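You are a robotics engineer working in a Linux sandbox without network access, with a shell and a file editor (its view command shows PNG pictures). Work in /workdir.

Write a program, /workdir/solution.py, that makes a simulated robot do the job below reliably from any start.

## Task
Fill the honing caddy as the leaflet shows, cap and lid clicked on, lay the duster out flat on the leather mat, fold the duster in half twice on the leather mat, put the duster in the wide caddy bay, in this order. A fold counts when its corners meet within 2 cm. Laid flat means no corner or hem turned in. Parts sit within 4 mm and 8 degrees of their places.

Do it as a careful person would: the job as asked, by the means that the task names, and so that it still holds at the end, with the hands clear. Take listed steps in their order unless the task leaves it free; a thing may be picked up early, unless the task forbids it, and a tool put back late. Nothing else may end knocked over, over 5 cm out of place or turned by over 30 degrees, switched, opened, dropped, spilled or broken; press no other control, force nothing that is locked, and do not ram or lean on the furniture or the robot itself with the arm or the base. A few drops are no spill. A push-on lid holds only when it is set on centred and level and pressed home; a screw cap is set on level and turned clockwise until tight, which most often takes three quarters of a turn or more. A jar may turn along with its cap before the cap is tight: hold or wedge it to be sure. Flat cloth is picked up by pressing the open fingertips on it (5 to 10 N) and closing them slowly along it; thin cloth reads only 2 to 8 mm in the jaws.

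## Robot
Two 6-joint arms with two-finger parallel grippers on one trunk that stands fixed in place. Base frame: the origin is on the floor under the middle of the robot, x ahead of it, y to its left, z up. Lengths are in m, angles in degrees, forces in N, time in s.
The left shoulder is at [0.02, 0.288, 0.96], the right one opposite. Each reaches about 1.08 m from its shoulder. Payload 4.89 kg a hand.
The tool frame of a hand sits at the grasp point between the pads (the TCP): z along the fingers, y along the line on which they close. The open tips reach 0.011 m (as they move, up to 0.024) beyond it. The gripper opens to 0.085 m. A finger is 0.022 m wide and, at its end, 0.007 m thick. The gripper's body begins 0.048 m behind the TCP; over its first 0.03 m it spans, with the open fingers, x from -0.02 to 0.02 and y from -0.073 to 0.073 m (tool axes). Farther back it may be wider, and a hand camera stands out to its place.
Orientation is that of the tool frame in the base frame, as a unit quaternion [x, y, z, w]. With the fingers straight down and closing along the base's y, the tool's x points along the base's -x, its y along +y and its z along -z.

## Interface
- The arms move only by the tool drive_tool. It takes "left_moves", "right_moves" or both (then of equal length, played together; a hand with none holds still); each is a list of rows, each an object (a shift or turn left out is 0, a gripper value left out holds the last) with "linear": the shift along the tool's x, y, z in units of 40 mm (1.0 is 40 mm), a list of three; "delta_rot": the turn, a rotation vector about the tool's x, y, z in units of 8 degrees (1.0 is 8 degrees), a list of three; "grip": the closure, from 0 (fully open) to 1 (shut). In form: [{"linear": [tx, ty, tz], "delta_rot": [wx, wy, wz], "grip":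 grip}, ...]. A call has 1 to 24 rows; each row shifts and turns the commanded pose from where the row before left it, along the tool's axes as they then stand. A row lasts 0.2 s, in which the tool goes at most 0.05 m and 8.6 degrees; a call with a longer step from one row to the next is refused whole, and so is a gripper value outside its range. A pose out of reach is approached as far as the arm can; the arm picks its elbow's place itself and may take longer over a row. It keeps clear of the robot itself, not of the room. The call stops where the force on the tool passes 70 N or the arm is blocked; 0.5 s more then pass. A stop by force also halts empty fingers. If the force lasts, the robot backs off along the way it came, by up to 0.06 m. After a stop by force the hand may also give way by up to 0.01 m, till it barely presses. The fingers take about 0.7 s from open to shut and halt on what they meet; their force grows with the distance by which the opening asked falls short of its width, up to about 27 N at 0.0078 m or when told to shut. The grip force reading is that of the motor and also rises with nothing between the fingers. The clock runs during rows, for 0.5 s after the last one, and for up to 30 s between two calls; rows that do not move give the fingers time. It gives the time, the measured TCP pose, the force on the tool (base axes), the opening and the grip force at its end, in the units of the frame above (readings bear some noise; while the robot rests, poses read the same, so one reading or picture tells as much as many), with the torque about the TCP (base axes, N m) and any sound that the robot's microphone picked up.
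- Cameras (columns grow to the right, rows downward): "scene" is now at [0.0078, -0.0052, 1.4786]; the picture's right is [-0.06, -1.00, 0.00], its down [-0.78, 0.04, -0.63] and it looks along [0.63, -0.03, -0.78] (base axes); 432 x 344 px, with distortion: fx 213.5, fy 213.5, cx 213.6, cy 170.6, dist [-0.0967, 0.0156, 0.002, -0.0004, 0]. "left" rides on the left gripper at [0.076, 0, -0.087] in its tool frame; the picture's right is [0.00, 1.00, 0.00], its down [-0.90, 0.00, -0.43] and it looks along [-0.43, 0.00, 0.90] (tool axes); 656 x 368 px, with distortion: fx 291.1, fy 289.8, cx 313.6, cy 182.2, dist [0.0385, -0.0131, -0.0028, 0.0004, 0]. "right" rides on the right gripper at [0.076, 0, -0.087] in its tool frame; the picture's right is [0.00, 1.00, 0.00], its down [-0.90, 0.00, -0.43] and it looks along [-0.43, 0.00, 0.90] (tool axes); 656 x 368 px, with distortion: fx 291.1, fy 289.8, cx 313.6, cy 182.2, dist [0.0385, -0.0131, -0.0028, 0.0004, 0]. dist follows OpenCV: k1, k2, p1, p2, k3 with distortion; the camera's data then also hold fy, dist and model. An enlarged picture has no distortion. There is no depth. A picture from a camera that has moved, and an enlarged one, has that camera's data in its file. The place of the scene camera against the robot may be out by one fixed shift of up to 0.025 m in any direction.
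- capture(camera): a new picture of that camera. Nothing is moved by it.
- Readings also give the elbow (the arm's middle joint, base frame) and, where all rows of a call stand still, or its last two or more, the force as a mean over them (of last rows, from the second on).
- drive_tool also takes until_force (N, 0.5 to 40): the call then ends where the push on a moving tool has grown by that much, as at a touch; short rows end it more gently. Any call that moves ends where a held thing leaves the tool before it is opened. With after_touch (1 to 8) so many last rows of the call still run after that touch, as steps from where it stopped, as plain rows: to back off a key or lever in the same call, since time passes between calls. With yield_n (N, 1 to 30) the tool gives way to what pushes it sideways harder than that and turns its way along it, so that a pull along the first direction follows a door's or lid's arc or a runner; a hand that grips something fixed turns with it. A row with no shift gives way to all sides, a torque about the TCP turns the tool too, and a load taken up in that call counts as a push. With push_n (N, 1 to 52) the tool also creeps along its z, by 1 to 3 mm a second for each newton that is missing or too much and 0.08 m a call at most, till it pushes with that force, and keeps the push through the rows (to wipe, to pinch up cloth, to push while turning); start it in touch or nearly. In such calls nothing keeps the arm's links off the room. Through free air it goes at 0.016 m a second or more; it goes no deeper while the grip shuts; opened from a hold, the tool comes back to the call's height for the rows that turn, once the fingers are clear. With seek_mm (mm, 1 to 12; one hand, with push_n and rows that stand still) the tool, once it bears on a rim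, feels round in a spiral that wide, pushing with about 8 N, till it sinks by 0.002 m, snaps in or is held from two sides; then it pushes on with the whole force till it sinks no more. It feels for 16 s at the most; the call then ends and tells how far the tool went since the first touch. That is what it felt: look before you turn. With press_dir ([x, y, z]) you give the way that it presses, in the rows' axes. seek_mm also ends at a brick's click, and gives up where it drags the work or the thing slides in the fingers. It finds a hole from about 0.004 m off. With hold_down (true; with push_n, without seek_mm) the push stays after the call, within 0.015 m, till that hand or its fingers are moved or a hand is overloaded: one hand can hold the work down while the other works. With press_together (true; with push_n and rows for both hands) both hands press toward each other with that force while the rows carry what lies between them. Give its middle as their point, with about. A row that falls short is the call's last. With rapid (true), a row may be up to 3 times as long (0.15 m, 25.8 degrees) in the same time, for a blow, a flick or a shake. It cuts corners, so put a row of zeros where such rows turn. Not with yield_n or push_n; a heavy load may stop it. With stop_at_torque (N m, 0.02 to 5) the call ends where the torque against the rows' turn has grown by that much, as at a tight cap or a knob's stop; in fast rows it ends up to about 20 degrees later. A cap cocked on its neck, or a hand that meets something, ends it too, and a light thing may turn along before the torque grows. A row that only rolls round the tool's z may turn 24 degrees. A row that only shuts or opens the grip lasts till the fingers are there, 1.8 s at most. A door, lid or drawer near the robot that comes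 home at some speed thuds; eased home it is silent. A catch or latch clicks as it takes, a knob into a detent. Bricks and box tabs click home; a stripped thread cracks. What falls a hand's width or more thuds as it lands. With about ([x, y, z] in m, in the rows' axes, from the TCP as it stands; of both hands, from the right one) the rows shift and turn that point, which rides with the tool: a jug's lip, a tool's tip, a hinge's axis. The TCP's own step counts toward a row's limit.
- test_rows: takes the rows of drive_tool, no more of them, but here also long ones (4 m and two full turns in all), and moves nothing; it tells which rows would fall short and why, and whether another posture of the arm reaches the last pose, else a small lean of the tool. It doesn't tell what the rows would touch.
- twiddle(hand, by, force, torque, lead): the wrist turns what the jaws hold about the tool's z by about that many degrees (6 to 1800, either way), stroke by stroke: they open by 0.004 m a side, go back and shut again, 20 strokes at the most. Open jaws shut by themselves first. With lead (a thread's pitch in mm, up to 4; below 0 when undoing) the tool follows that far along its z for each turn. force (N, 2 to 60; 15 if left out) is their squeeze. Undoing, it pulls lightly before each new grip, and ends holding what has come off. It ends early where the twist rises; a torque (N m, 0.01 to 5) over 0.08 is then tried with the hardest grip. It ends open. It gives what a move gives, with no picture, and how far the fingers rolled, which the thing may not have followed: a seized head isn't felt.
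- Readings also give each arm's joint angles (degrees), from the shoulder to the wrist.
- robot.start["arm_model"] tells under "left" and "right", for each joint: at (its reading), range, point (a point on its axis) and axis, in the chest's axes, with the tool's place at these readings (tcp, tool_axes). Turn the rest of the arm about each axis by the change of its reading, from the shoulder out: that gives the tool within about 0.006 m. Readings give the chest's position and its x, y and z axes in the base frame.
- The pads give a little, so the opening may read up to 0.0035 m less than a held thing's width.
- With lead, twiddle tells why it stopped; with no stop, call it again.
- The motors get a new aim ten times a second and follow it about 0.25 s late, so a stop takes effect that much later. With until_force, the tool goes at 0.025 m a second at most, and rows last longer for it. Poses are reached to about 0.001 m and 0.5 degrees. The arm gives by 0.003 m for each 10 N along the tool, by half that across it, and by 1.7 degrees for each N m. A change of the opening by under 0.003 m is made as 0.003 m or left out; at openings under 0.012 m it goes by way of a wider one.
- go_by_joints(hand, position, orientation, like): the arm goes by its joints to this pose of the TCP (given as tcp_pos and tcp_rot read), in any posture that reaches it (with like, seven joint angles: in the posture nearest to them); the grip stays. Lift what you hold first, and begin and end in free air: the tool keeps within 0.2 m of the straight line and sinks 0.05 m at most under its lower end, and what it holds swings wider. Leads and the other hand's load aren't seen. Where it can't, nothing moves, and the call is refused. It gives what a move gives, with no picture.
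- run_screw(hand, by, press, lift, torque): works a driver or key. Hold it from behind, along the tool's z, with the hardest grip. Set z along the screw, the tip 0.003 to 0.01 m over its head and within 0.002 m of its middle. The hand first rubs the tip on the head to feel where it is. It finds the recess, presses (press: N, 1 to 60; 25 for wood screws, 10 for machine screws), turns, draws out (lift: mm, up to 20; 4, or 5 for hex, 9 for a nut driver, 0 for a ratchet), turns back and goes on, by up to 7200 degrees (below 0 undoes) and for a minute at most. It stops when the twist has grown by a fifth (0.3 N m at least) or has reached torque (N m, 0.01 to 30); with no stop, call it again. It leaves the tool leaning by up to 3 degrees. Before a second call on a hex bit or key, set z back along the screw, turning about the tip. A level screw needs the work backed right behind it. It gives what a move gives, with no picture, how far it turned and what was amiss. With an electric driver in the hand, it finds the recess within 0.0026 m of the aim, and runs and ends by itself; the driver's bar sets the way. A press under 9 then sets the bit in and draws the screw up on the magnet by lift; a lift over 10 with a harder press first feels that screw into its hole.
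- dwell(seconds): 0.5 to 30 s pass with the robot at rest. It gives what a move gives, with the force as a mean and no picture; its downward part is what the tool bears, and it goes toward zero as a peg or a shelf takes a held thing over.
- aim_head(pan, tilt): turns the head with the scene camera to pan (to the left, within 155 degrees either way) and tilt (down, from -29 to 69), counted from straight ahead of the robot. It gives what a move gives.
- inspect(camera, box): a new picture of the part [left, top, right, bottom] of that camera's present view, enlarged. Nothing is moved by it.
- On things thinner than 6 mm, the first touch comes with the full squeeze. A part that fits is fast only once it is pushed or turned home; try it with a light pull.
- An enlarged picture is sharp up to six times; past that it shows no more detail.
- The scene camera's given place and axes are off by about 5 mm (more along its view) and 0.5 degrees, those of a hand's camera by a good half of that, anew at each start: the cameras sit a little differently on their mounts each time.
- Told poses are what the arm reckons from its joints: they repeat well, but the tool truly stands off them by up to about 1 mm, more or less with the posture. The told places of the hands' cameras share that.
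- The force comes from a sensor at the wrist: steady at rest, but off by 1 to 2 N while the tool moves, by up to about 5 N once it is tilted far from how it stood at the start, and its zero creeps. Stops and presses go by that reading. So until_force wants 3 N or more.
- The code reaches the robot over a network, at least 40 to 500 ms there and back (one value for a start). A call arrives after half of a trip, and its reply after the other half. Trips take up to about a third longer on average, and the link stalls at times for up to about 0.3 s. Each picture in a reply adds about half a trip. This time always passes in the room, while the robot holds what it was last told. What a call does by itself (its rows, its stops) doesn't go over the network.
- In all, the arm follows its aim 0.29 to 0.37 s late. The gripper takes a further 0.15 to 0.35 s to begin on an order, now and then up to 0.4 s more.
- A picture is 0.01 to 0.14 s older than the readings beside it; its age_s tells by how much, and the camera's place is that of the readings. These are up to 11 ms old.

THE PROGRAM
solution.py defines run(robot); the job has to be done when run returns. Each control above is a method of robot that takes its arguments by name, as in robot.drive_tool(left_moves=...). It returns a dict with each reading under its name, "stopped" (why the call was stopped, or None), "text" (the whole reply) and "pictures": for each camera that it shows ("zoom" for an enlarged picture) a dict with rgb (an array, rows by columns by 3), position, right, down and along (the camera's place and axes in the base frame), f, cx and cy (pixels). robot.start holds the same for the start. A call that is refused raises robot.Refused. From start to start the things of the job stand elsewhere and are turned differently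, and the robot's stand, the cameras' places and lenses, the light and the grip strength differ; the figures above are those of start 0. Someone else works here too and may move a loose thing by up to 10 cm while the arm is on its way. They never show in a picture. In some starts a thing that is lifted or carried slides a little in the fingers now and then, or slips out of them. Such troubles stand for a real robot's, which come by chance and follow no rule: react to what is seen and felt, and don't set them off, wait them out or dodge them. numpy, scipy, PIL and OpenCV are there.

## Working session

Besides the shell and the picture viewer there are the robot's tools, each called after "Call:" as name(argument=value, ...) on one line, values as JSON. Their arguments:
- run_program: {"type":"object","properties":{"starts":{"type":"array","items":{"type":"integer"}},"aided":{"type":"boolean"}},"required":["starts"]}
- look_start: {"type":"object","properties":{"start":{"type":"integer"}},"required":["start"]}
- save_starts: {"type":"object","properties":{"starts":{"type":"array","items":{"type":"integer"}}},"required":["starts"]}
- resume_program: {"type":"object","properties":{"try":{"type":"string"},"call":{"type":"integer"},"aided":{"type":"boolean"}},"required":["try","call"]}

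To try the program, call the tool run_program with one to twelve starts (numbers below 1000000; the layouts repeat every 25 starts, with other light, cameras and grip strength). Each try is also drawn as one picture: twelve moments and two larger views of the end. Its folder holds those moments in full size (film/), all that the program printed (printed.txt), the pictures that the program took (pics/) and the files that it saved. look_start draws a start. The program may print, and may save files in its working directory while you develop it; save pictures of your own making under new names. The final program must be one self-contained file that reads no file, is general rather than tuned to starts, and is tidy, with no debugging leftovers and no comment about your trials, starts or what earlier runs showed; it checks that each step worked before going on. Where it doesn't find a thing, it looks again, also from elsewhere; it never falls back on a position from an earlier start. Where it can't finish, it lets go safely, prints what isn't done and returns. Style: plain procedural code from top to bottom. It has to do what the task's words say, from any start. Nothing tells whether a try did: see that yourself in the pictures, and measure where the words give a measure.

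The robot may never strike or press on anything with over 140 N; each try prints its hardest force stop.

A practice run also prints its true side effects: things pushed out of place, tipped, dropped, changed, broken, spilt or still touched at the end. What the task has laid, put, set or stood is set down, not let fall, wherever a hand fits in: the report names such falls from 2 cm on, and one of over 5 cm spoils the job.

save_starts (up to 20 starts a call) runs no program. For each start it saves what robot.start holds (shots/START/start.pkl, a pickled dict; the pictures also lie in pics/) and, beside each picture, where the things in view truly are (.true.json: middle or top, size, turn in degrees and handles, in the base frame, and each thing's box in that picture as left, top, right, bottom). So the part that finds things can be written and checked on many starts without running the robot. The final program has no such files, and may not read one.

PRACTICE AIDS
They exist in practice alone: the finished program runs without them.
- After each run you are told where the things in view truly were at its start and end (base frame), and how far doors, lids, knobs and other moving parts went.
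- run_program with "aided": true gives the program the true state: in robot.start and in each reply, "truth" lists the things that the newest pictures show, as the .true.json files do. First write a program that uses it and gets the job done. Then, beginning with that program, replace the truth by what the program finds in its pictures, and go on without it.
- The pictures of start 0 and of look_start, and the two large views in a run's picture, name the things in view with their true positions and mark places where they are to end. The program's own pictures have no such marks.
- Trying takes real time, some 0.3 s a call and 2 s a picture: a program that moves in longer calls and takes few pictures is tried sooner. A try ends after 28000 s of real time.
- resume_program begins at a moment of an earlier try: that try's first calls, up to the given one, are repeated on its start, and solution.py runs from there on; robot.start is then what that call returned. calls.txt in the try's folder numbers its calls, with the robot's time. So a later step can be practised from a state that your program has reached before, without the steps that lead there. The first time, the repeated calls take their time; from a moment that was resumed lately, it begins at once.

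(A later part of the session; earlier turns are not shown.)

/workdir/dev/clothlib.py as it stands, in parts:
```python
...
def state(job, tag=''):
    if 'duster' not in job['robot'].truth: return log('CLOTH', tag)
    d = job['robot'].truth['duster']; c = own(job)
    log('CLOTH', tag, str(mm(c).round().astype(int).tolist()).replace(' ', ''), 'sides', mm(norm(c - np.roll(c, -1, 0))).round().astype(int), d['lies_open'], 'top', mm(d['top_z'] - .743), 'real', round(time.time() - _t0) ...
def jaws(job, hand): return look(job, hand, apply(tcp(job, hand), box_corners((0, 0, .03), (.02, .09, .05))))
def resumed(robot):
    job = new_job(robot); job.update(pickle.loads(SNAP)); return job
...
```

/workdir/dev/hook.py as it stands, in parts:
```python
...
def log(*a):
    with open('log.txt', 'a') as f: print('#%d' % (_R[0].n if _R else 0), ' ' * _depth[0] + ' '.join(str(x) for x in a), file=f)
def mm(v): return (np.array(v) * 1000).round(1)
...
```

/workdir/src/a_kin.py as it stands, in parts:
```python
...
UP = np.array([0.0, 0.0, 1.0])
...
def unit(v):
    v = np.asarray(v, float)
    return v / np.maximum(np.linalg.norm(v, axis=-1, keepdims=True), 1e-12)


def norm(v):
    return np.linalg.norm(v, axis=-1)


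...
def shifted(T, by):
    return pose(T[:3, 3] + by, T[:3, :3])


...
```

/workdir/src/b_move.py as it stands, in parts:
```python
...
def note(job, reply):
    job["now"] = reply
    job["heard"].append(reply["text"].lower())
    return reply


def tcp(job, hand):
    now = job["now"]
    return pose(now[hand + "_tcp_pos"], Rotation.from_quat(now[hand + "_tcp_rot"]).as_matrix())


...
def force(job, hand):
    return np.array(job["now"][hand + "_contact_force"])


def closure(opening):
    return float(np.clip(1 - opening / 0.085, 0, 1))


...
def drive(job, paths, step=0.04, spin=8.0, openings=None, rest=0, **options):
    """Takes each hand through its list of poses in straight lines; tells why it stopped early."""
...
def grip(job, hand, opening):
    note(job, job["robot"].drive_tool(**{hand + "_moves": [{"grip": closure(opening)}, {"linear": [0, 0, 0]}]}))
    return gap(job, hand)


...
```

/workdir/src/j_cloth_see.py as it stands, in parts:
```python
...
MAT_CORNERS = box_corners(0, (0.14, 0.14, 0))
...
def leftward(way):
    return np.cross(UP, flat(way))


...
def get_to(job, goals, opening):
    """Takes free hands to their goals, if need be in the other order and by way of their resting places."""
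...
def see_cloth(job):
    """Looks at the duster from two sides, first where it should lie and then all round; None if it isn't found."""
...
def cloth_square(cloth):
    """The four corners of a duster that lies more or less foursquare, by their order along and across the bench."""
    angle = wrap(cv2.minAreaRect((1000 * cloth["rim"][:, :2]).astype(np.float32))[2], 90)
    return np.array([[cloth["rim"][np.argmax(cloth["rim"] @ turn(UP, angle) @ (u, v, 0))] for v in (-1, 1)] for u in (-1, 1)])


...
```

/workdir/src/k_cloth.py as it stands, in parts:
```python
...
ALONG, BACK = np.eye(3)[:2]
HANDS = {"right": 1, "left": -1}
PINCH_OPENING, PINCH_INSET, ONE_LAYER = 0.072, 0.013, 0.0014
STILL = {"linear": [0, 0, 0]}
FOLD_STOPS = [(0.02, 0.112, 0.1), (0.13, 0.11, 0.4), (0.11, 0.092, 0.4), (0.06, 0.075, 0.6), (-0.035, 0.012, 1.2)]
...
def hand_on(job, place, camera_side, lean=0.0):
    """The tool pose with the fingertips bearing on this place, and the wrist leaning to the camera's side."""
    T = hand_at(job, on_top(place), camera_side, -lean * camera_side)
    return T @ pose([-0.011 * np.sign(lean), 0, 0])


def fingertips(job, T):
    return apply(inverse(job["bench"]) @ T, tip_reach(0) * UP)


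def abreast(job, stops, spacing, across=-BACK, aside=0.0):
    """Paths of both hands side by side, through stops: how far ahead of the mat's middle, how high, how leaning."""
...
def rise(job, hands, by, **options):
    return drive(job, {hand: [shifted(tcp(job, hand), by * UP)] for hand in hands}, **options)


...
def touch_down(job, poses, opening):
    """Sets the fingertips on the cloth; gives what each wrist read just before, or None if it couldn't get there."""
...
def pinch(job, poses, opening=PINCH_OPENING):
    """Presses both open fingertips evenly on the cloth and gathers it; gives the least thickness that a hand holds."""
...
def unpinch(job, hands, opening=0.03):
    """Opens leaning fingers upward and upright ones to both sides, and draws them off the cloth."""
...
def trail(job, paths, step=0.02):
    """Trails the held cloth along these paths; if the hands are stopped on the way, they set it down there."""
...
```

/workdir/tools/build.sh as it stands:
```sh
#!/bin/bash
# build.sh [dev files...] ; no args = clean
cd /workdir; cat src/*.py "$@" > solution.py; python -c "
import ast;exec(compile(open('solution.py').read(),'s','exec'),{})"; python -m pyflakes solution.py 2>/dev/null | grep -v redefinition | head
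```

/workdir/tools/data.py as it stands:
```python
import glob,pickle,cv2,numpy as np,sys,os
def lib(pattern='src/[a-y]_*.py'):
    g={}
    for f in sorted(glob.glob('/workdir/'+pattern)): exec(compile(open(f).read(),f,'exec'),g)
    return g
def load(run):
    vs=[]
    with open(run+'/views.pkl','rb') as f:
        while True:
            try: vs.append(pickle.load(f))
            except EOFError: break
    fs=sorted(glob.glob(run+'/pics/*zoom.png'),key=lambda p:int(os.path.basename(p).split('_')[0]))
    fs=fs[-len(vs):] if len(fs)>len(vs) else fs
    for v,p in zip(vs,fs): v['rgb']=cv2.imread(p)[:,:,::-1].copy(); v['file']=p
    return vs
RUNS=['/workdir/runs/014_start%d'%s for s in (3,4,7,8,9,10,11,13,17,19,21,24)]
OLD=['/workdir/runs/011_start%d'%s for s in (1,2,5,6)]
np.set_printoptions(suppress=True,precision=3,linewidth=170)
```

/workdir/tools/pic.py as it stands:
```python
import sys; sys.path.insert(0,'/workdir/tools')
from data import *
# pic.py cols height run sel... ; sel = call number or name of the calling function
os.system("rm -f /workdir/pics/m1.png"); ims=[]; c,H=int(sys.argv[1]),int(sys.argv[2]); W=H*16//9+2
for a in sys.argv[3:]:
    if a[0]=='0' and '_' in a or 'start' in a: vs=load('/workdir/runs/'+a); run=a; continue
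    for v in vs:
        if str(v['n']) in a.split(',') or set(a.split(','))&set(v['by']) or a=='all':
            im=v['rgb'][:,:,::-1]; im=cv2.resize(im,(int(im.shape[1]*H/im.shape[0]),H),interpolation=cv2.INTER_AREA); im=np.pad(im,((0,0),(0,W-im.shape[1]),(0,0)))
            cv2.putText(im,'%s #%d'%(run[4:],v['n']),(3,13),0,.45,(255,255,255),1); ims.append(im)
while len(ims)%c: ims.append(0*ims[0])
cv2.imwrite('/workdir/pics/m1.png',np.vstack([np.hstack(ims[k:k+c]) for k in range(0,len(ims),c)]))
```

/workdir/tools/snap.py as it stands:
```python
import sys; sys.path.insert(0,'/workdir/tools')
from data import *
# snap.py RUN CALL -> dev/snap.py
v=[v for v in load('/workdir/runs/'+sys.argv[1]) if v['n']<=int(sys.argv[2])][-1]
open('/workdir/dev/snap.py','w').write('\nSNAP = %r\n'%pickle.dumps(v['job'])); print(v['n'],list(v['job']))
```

View /workdir/pics/m2.png

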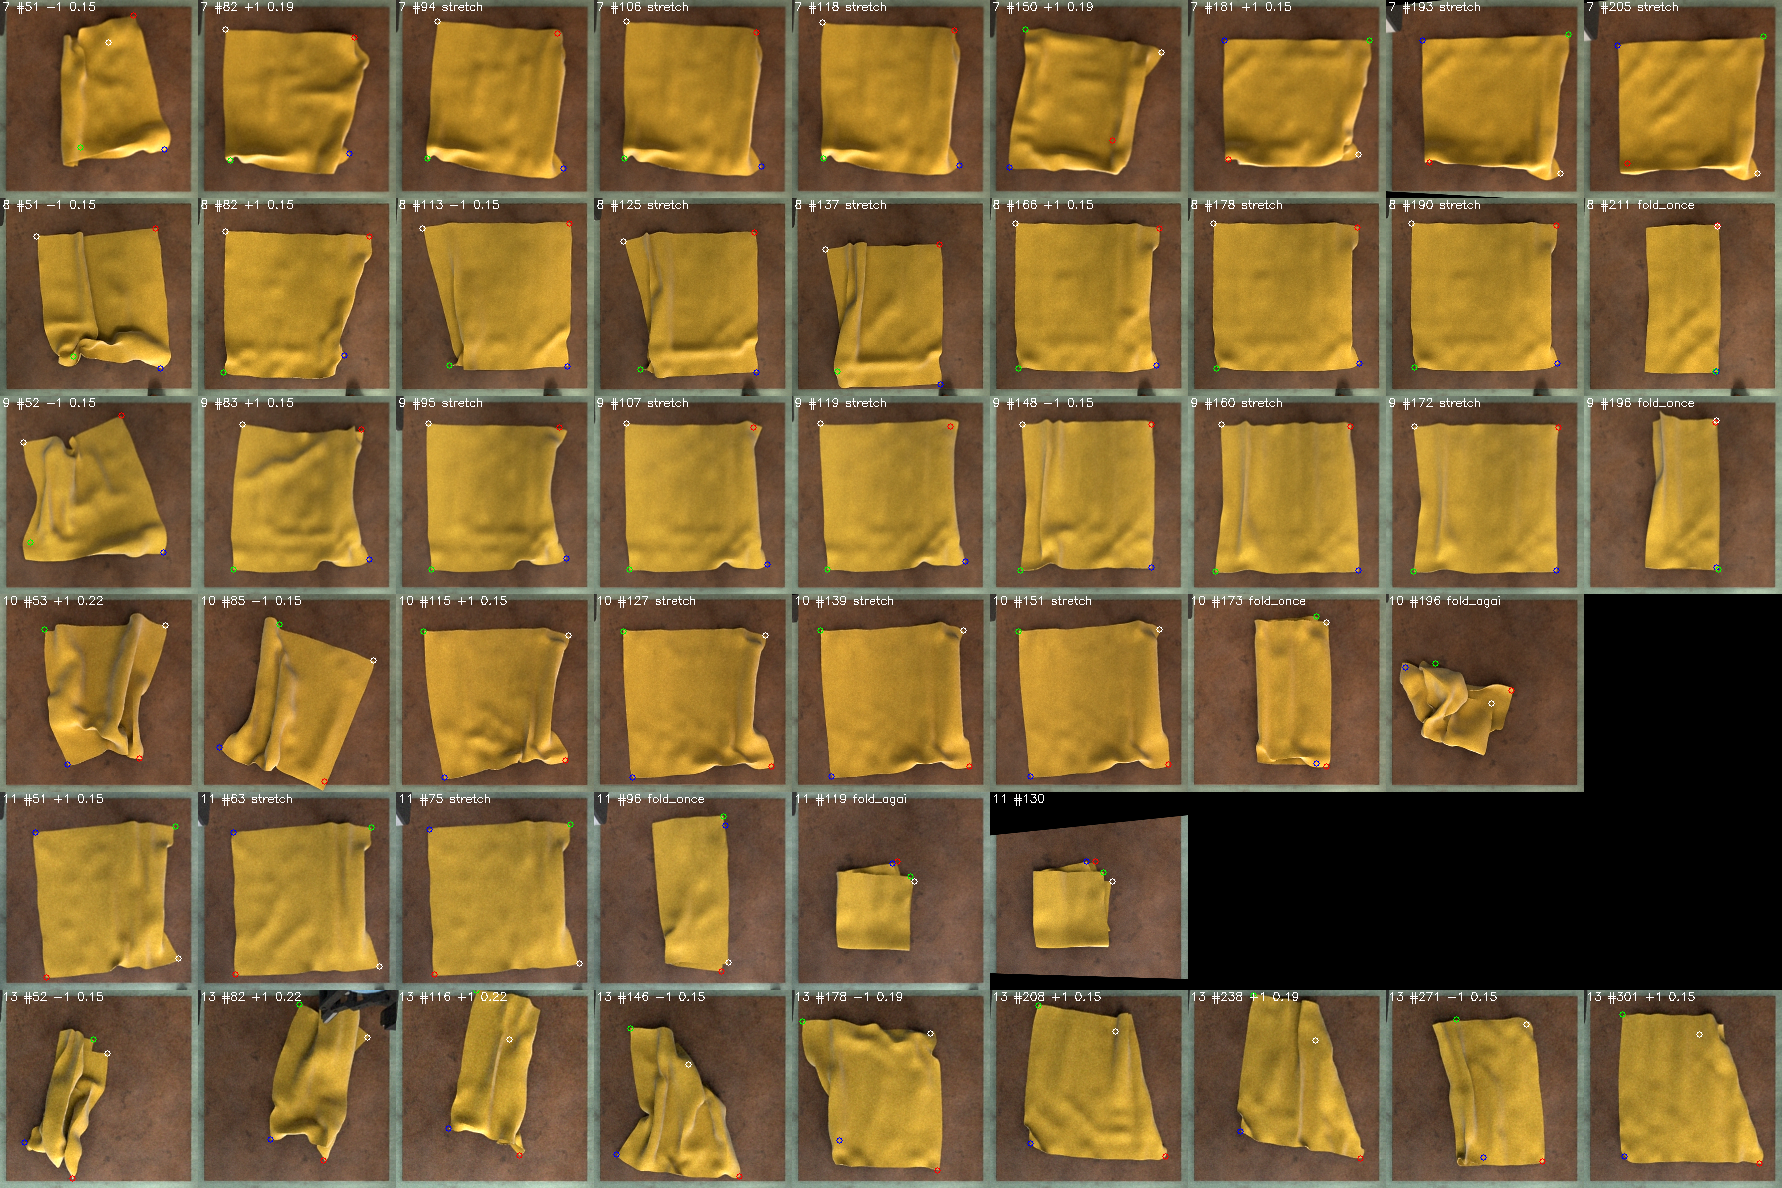

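View /workdir/pics/m1.png

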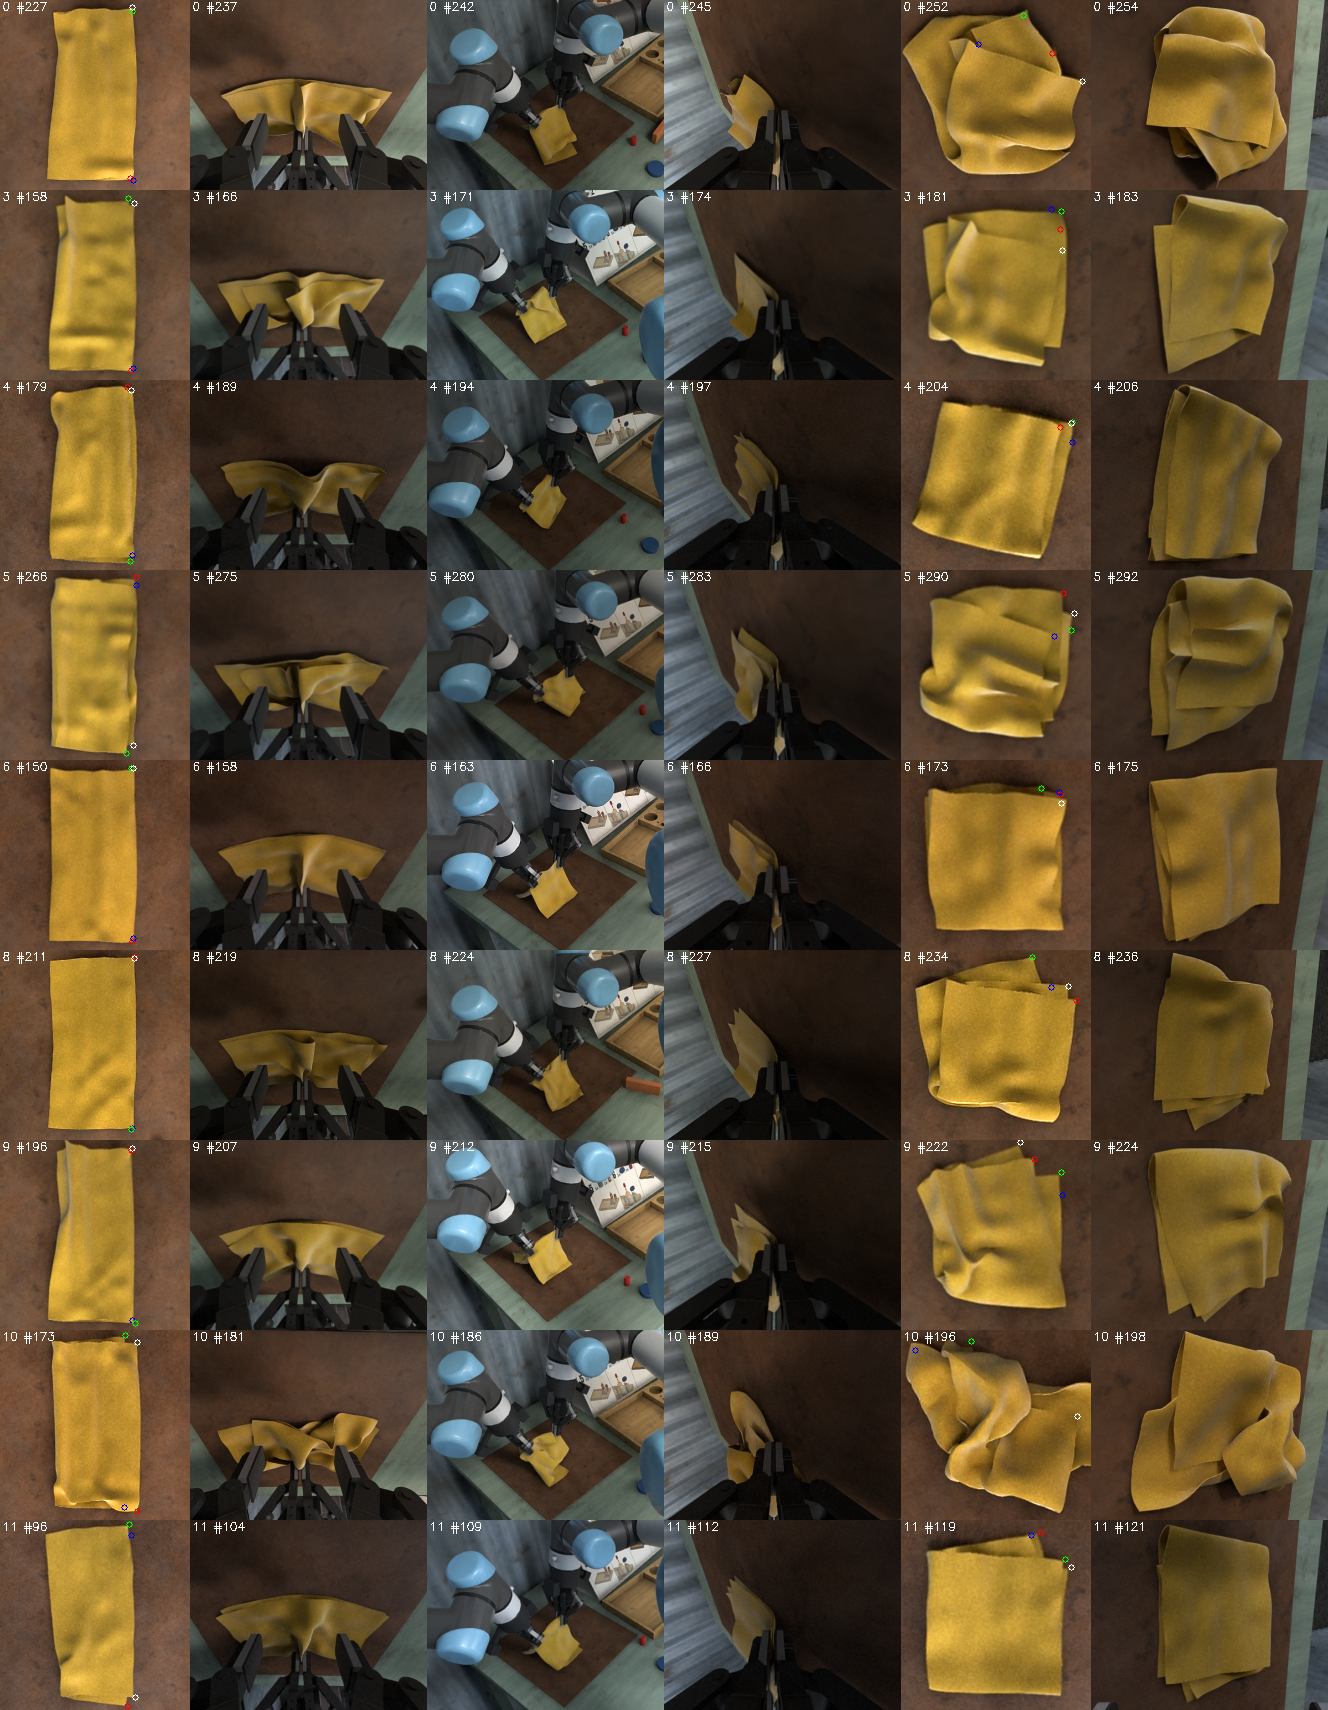

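```bash
cd /workdir; for s in 3 4 6 8 9 11; do sed -n '/> fold_again/,/XY fold2/p' runs/043_start$s/log.txt | grep -E 'CLOTH (pinched|hang)|r6 ' | sed 's/sides.*top/top/; s/real.*//; s/.*CLOTH//; s/.* r6 .* g/g/' | tr '\n' ' '; echo; done; python tools/snap.py 043_start11 96 >/dev/null; cat > dev/x1.py <<'E'
def experiment(robot):
    job = resumed(robot); job['cloth near'] = MAT_CORNERS
    def tell(tag): jaws(job, 'right'); state(job, tag)
    cloth = see_cloth(job)
    square, rim = cloth_square(cloth), cloth["rim"]
    ahead = unit((square[:, 1] - square[:, 0]).sum(0))
    across, middle = -leftward(ahead), square[0].mean(0)
    edge = rim[abs(norm(rim - middle) - PINCH_OPENING / 2 - 0.003) < 0.004]
    middle = middle + (np.mean((edge - middle) @ across) + 0.006) * across
    assert get_to(job, {"right": shifted(hand_on(job, middle + 0.13 * across, across, 0.3), 0.07 * UP)}, 0.06) and pinch(job, {"left": hand_on(job, middle, -across, 0.3)})
    middle = fingertips(job, tcp(job, "left"))
    for d in (.03, .06, .09):
        paths = abreast(job, [(middle @ ahead, height, 0) for height in (0.06, 0.007, .003)], 0.09, across, d - .045 - middle @ across)
        drive(job, {"left": paths["left"][1:2], "right": paths["right"][:1]}, step=0.01, rest=1); tell('drag')
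    drive(job, {"right": paths["right"][1:2]}, step=0.02, rest=1); tell('low')
    note(job, job["robot"].drive_tool(right_moves=[{"grip": closure(width)} for width in (0.05, 0.04, 0.03, 0.02, 0.013)] + [STILL])); tell('13')
    rise(job, ['right'], -.008, step=.002, until_force=3); tell('pressed'); grip(job, 'right', 0); tell('shut')
    rise(job, HANDS, 0.07, step=0.015)
    trail(job, abreast(job, FOLD_STOPS - 0.03 * ALONG, 0.091, ALONG, 0.03), 0.015); unpinch(job, HANDS); see_cloth(job)
E
tools/build.sh dev/hook.py dev/clothlib.py dev/snap.py dev/x1.py
```

```text
 pinched [[37,-97,10],[37,-106,4],[42,123,4],[37,90,6]] top 38.0  g2.8   hang [[12,-41,10],[11,-47,4],[22,54,4],[18,29,26]] top 114.0  
 pinched [[34,106,6],[38,-105,14],[37,-114,13],[46,107,9]] top 42.0  g2.8   hang [[27,23,16],[30,-29,28],[37,-18,12],[33,21,12]] top 118.0  
 pinched [[25,-114,7],[32,-113,8],[31,119,7],[30,118,8]] top 31.0  g3.2   hang [[11,-50,7],[12,-51,6],[2,67,11],[13,51,7]] top 104.0  
 pinched [[33,108,6],[33,-102,11],[30,-121,9],[38,110,5]] top 23.0  g2.3   hang [[29,33,9],[-2,-64,13],[-15,-90,5],[23,44,5]] top 102.0  
 pinched [[12,111,8],[23,-111,4],[28,-121,4],[31,119,4]] top 30.0  g3.2   hang [[-17,60,4],[17,-29,12],[20,-43,4],[-14,80,4]] top 108.0  
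 pinched [[28,-124,4],[33,107,5],[22,116,8],[36,-115,6]] top 33.0  g9.9   hang [[12,-62,4],[5,46,4],[12,51,4],[24,-41,5]] top 102.0  
```

Call:
resume_program(try="043_start11", call=96, aided=true)

```text
start 11: the program ran to its end; ended at 300 s after 42 calls; force stops 0; side effects: none; picture: runs/044_start11/film.png
truly, at the start (base frame, m): honing caddy middle [0.821, -0.231, 0.755], turned -49.0 degrees; coarse bench stone middle [0.493, -0.235, 0.761], turned -40.0 degrees; coarse slip stone middle [0.815, -0.481, 0.746], turned -135.0 degrees; medium bench stone middle [0.658, -0.284, 0.761], turned -31.0 degrees; medium slip stone middle [0.701, -0.416, 0.746], turned -135.0 degrees; fine bench stone middle [0.748, -0.381, 0.761], turned -60.0 degrees; fine slip stone middle [0.608, -0.299, 0.746], turned 0.0 degrees; brass wire brush middle [0.898, -0.546, 0.746], turned -152.0 degrees; honing oil bottle middle [0.984, -0.411, 0.79], turned 106.0 degrees; polishing paste pot middle [1.078, -0.456, 0.764], turned 125.0 degrees; nozzle cap middle [0.617, -0.135, 0.754], turned -137.0 degrees; paste pot lid middle [0.533, -0.185, 0.746], turned 18.0 degrees; duster middle [0.415, -0.044, 0.756], its own corners [[0.51, -0.093, 0.754], [0.453, -0.107, 0.746], [0.275, -0.004, 0.742], [0.494, 0.047, 0.744]], 44% lying open; leather mat top [0.651, 0.092, 0.743], turned -45.0 degrees; wide caddy bay top [0.772, -0.176, 0.748], turned -49.0 degrees
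truly, at the end (base frame, m): honing caddy middle [0.821, -0.231, 0.755], turned -49.0 degrees; honing oil bottle middle [0.984, -0.411, 0.79], turned 106.0 degrees; nozzle cap middle [0.617, -0.135, 0.754], turned -137.0 degrees; paste pot lid middle [0.533, -0.185, 0.746], turned 18.0 degrees; duster middle [0.615, 0.076, 0.75], its own corners [[0.688, 0.131, 0.744], [0.676, 0.011, 0.744], [0.681, 0.014, 0.749], [0.682, 0.07, 0.744]], 30% lying open; leather mat top [0.651, 0.092, 0.743], turned -45.0 degrees; wide caddy bay top [0.772, -0.176, 0.748], turned -49.0 degrees
calls 38 real 865 cpu 2
```

```bash
cd /workdir && grep -E 'CLOTH|PINCH|PLAN|!!' runs/044_start11/log.txt | cut -c1-200; python tools/pic.py 4 220 044_start11 all
```

```text
#4 CLOTH area 0.51 [ 94 116 231 257] [[48,-133,4],[54,110,4],[51,125,8],[59,-120,6]] sides [243  16 245  17] 0.49 top 18.0 real 541
#8 . 231.7 {'until_force': 5} l5 [613.5 124.3 762.4] F[-0.3 -1.3  2.7] g72.5 !! stopped in row 5 (left hand): touch
#11 PINCH 2.0 l 2.0
#12 CLOTH pinched [[33,-126,4],[34,109,4],[22,120,8],[38,-115,6]] sides [236  16 236  13] 0.45 top 34.0 real 598
#14 CLOTH drag [[16,-118,4],[34,104,5],[26,114,7],[20,-108,6]] sides [223  12 221  11] 0.43 top 32.0 real 610
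#16 CLOTH drag [[-6,-116,4],[33,80,8],[26,93,7],[-3,-105,6]] sides [200  15 200  11] 0.4 top 37.0 real 624
#18 CLOTH drag [[-37,-115,4],[17,52,9],[12,67,7],[-33,-104,6]] sides [175  16 177  11] 0.39 top 38.0 real 634
#20 CLOTH low [[-37,-115,4],[17,51,8],[12,67,7],[-33,-104,6]] sides [174  16 177  11] 0.39 top 37.0 real 644
#22 CLOTH 13 [[-37,-115,4],[16,38,7],[12,47,7],[-22,-83,7]] sides [162  10 134  35] 0.37 top 36.0 real 703
#23 . 268.0 {'until_force': 3} r5 [622.2 117.1 771.3] F[0.6 0.2 0. ] g13.3 !! stopped in row 5 (right hand): touch
#24 CLOTH pressed [[-37,-115,4],[16,38,8],[12,48,7],[-22,-83,6]] sides [162  11 135  35] 0.37 top 34.0 real 715
#26 CLOTH shut [[-37,-115,4],[18,26,5],[13,41,8],[-20,-74,7]] sides [151  16 119  44] 0.36 top 34.0 real 748
#28 CLOTH hang [[-48,-81,4],[9,-20,42],[15,19,46],[-24,-35,8]] sides [91 40 77 52] 0.22 top 104.0 real 765
#31 CLOTH down [[0,56,4],[76,-38,6],[77,-34,8],[39,9,4]] sides [121   5  57  61] 0.29 top 32.0 real 831
#38 CLOTH area 0.30 [115 165 110  73] [[0,56,4],[77,-37,4],[78,-32,9],[39,9,4]] sides [121   8  56  61] 0.3 top 30.0 real 865
```

View /workdir/pics/m1.png

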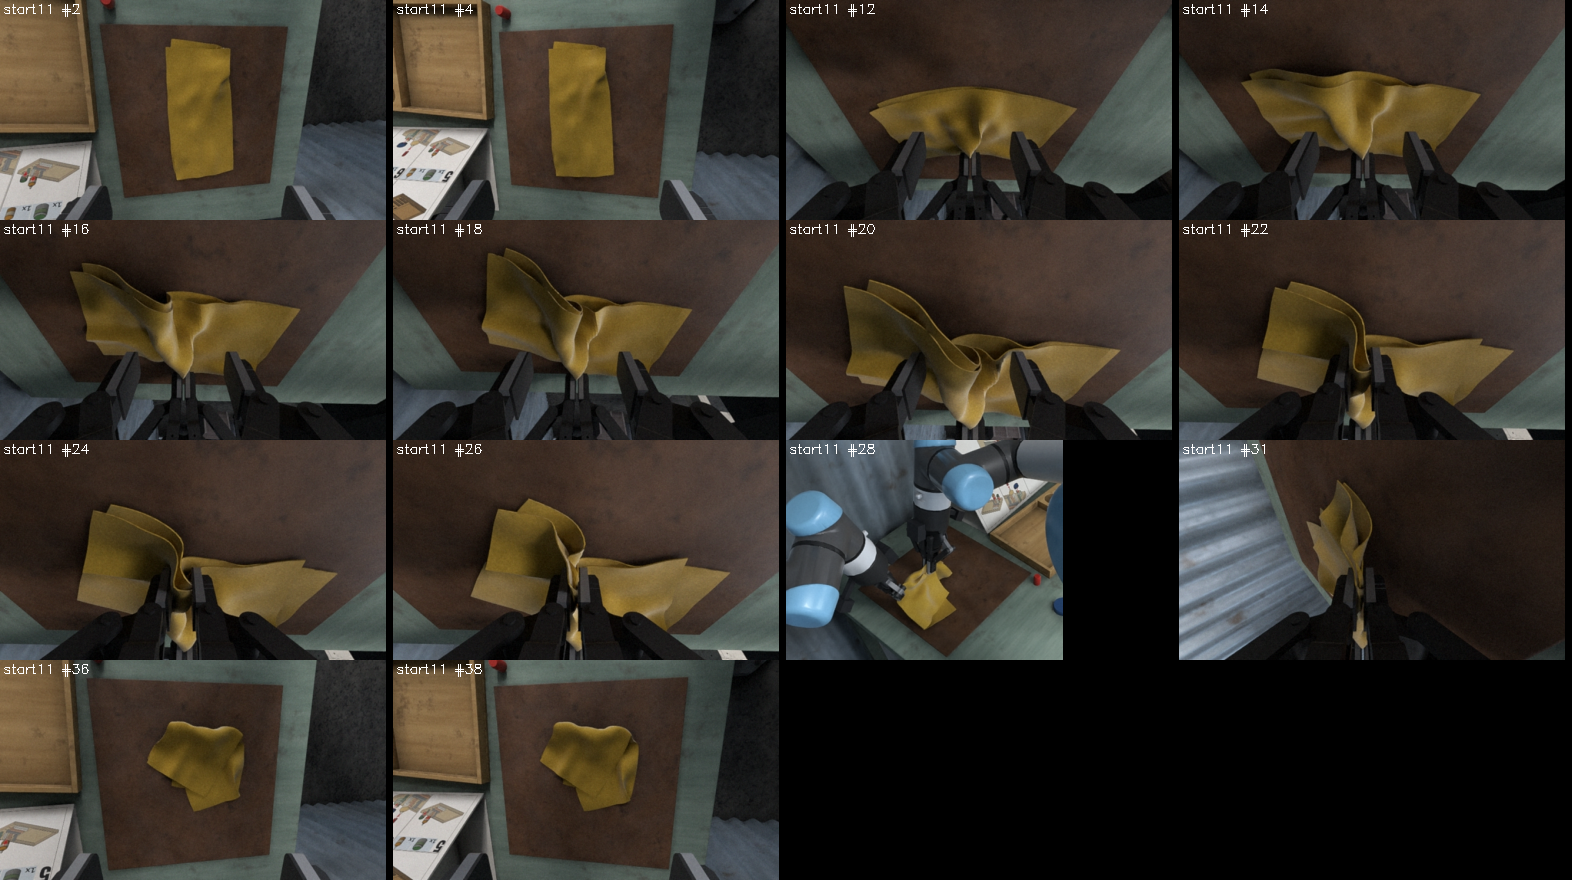

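```bash
cd /workdir; python tools/snap.py 043_start6 150 >/dev/null; cat > dev/x1.py <<'E'
def experiment(robot):
    job = resumed(robot); job['cloth near'] = MAT_CORNERS
    def tell(tag): jaws(job, 'right'); state(job, tag)
    cloth = see_cloth(job)
    square, rim = cloth_square(cloth), cloth["rim"]
    ahead = unit((square[:, 1] - square[:, 0]).sum(0)); across = -leftward(ahead); W = job['bench'][:3, :3] @ across
    O, H = [m + np.mean((rim[abs(norm(rim - m) - .039) < 0.004] - m) @ across) * across for m in square.mean(1)]
    assert touch_down(job, {'right': hand_on(job, H - .035 * across, across, .3)}, .072)
    drive(job, {'right': [shifted(tcp(job, 'right'), -.011 * W)]}, step=.003, push_n=6, rest=1); rise(job, ['right'], .05, rest=1); tell('exposed')
    assert pinch(job, {'right': hand_on(job, H - .005 * across, across, .3), 'left': hand_on(job, O + .006 * across, -across, .3)})
    for _ in range(4):
        drive(job, {'right': [shifted(tcp(job, 'right'), .004 * W)]}, step=.002, rest=2); log('PINCH pull', force(job, 'right') @ W, mm(norm(fingertips(job, tcp(job, 'right')) - fingertips(job, tcp(job, 'left')))))
        if abs(force(job, 'right') @ W) > 30: break
    tell('pulled')
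    spacing = norm(fingertips(job, tcp(job, 'right')) - fingertips(job, tcp(job, 'left'))) - .002 - abs(force(job, 'right') @ W) * .0002
    rise(job, HANDS, 0.07, step=0.015)
    trail(job, abreast(job, FOLD_STOPS[:1] - 0.03 * ALONG, spacing, ALONG, 0.03), 0.015); tell('up')
    trail(job, abreast(job, FOLD_STOPS[1:] - 0.03 * ALONG, spacing, ALONG, 0.03), 0.015); unpinch(job, HANDS); see_cloth(job)
E
tools/build.sh dev/hook.py dev/clothlib.py dev/snap.py dev/x1.py
```

```text
(no output)
```

Call:
resume_program(try="043_start6", call=150, aided=true)

```text
start 6: the program ran to its end; ended at 400 s after 43 calls; force stops 0; side effects: none; picture: runs/045_start6/film.png
truly, at the start (base frame, m): honing caddy middle [0.94, -0.265, 0.755], turned -42.0 degrees; coarse bench stone middle [0.849, -0.389, 0.761], turned -62.0 degrees; coarse slip stone middle [0.885, -0.526, 0.746], turned 0.0 degrees; medium bench stone middle [0.744, -0.276, 0.761], turned -53.0 degrees; medium slip stone middle [0.777, -0.383, 0.746], turned 0.0 degrees; fine bench stone middle [0.935, -0.498, 0.761], turned -47.0 degrees; fine slip stone middle [0.701, -0.308, 0.746], turned 0.0 degrees; brass wire brush middle [0.988, -0.559, 0.746], turned -131.0 degrees; honing oil bottle middle [1.109, -0.476, 0.79], turned -30.0 degrees; polishing paste pot middle [1.034, -0.594, 0.764], turned 10.0 degrees; nozzle cap middle [0.637, -0.275, 0.754], turned 168.0 degrees; paste pot lid middle [0.649, -0.204, 0.746], turned -51.0 degrees; duster middle [0.521, -0.1, 0.753], its own corners [[0.63, -0.142, 0.75], [0.582, -0.17, 0.741], [0.42, -0.059, 0.741], [0.558, 0.022, 0.741]], 46% lying open; leather mat top [0.757, 0.057, 0.743], turned -45.0 degrees; wide caddy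 bay top [0.885, -0.216, 0.748], turned -42.0 degrees
truly, at the end (base frame, m): honing caddy middle [0.94, -0.265, 0.755], turned -42.0 degrees; medium bench stone middle [0.744, -0.276, 0.761], turned -53.0 degrees; honing oil bottle middle [1.109, -0.476, 0.79], turned -30.0 degrees; paste pot lid middle [0.649, -0.204, 0.746], turned -51.0 degrees; duster middle [0.709, 0.077, 0.748], its own corners [[0.79, 0.055, 0.744], [0.783, 0.095, 0.744], [0.782, 0.132, 0.744], [0.782, 0.104, 0.744]], 32% lying open; leather mat top [0.757, 0.057, 0.743], turned -45.0 degrees; wide caddy bay top [0.885, -0.216, 0.748], turned -42.0 degrees
calls 39 real 1037 cpu 2
```

```bash
cd /workdir && grep -E 'CLOTH|PINCH|PLAN|!!' runs/045_start6/log.txt | grep -v 'touch$' | cut -c1-200; python tools/pic.py 4 220 045_start6 all
```

```text
#4 CLOTH area 0.54 [117 119 247 247] [[56,-123,7],[57,-118,6],[54,123,7],[56,123,8]] sides [  5 242   2 245] 0.51 top 10.0 real 804
#10 CLOTH exposed [[50,-120,7],[56,-116,7],[53,121,7],[52,120,8]] sides [  7 237   2 240] 0.49 top 12.0 real 822
#19 PINCH 1.5 r 1.5 l 2.5
#20 CLOTH pinched [[46,-90,5],[32,-106,9],[26,118,7],[21,118,7]] sides [ 22 225   5 209] 0.41 top 35.0 real 904
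#21 PINCH pull -0.13465946499930995 91.0
#22 PINCH pull -2.1831202300431096 94.4
#23 PINCH pull -5.364621494716201 96.5
#24 PINCH pull -6.498506915249051 99.6
#25 CLOTH pulled [[53,-88,4],[32,-105,8],[26,118,7],[21,118,7]] sides [ 28 224   6 209] 0.42 top 32.0 real 941
#27 CLOTH hang [[59,-40,4],[42,-60,6],[22,84,5],[21,82,6]] sides [ 26 146   2 128] 0.27 top 101.0 real 956
#29 CLOTH up [[15,-34,26],[-6,-19,8],[-28,34,4],[-27,22,7]] sides [32 58 12 73] 0.12 top 138.0 real 969
#30 CLOTH hang [[15,-34,26],[-6,-17,8],[-28,34,4],[-27,22,7]] sides [33 56 12 73] 0.12 top 138.0 real 972
#32 CLOTH down [[22,24,4],[-11,47,4],[-36,66,4],[-21,53,8]] sides [41 31 20 52] 0.29 top 31.0 real 1014
#39 CLOTH area 0.31 [107 105 120 156] [[22,24,4],[-11,47,4],[-38,72,4],[-18,53,4]] sides [41 37 28 50] 0.32 top 28.0 real 1037
```

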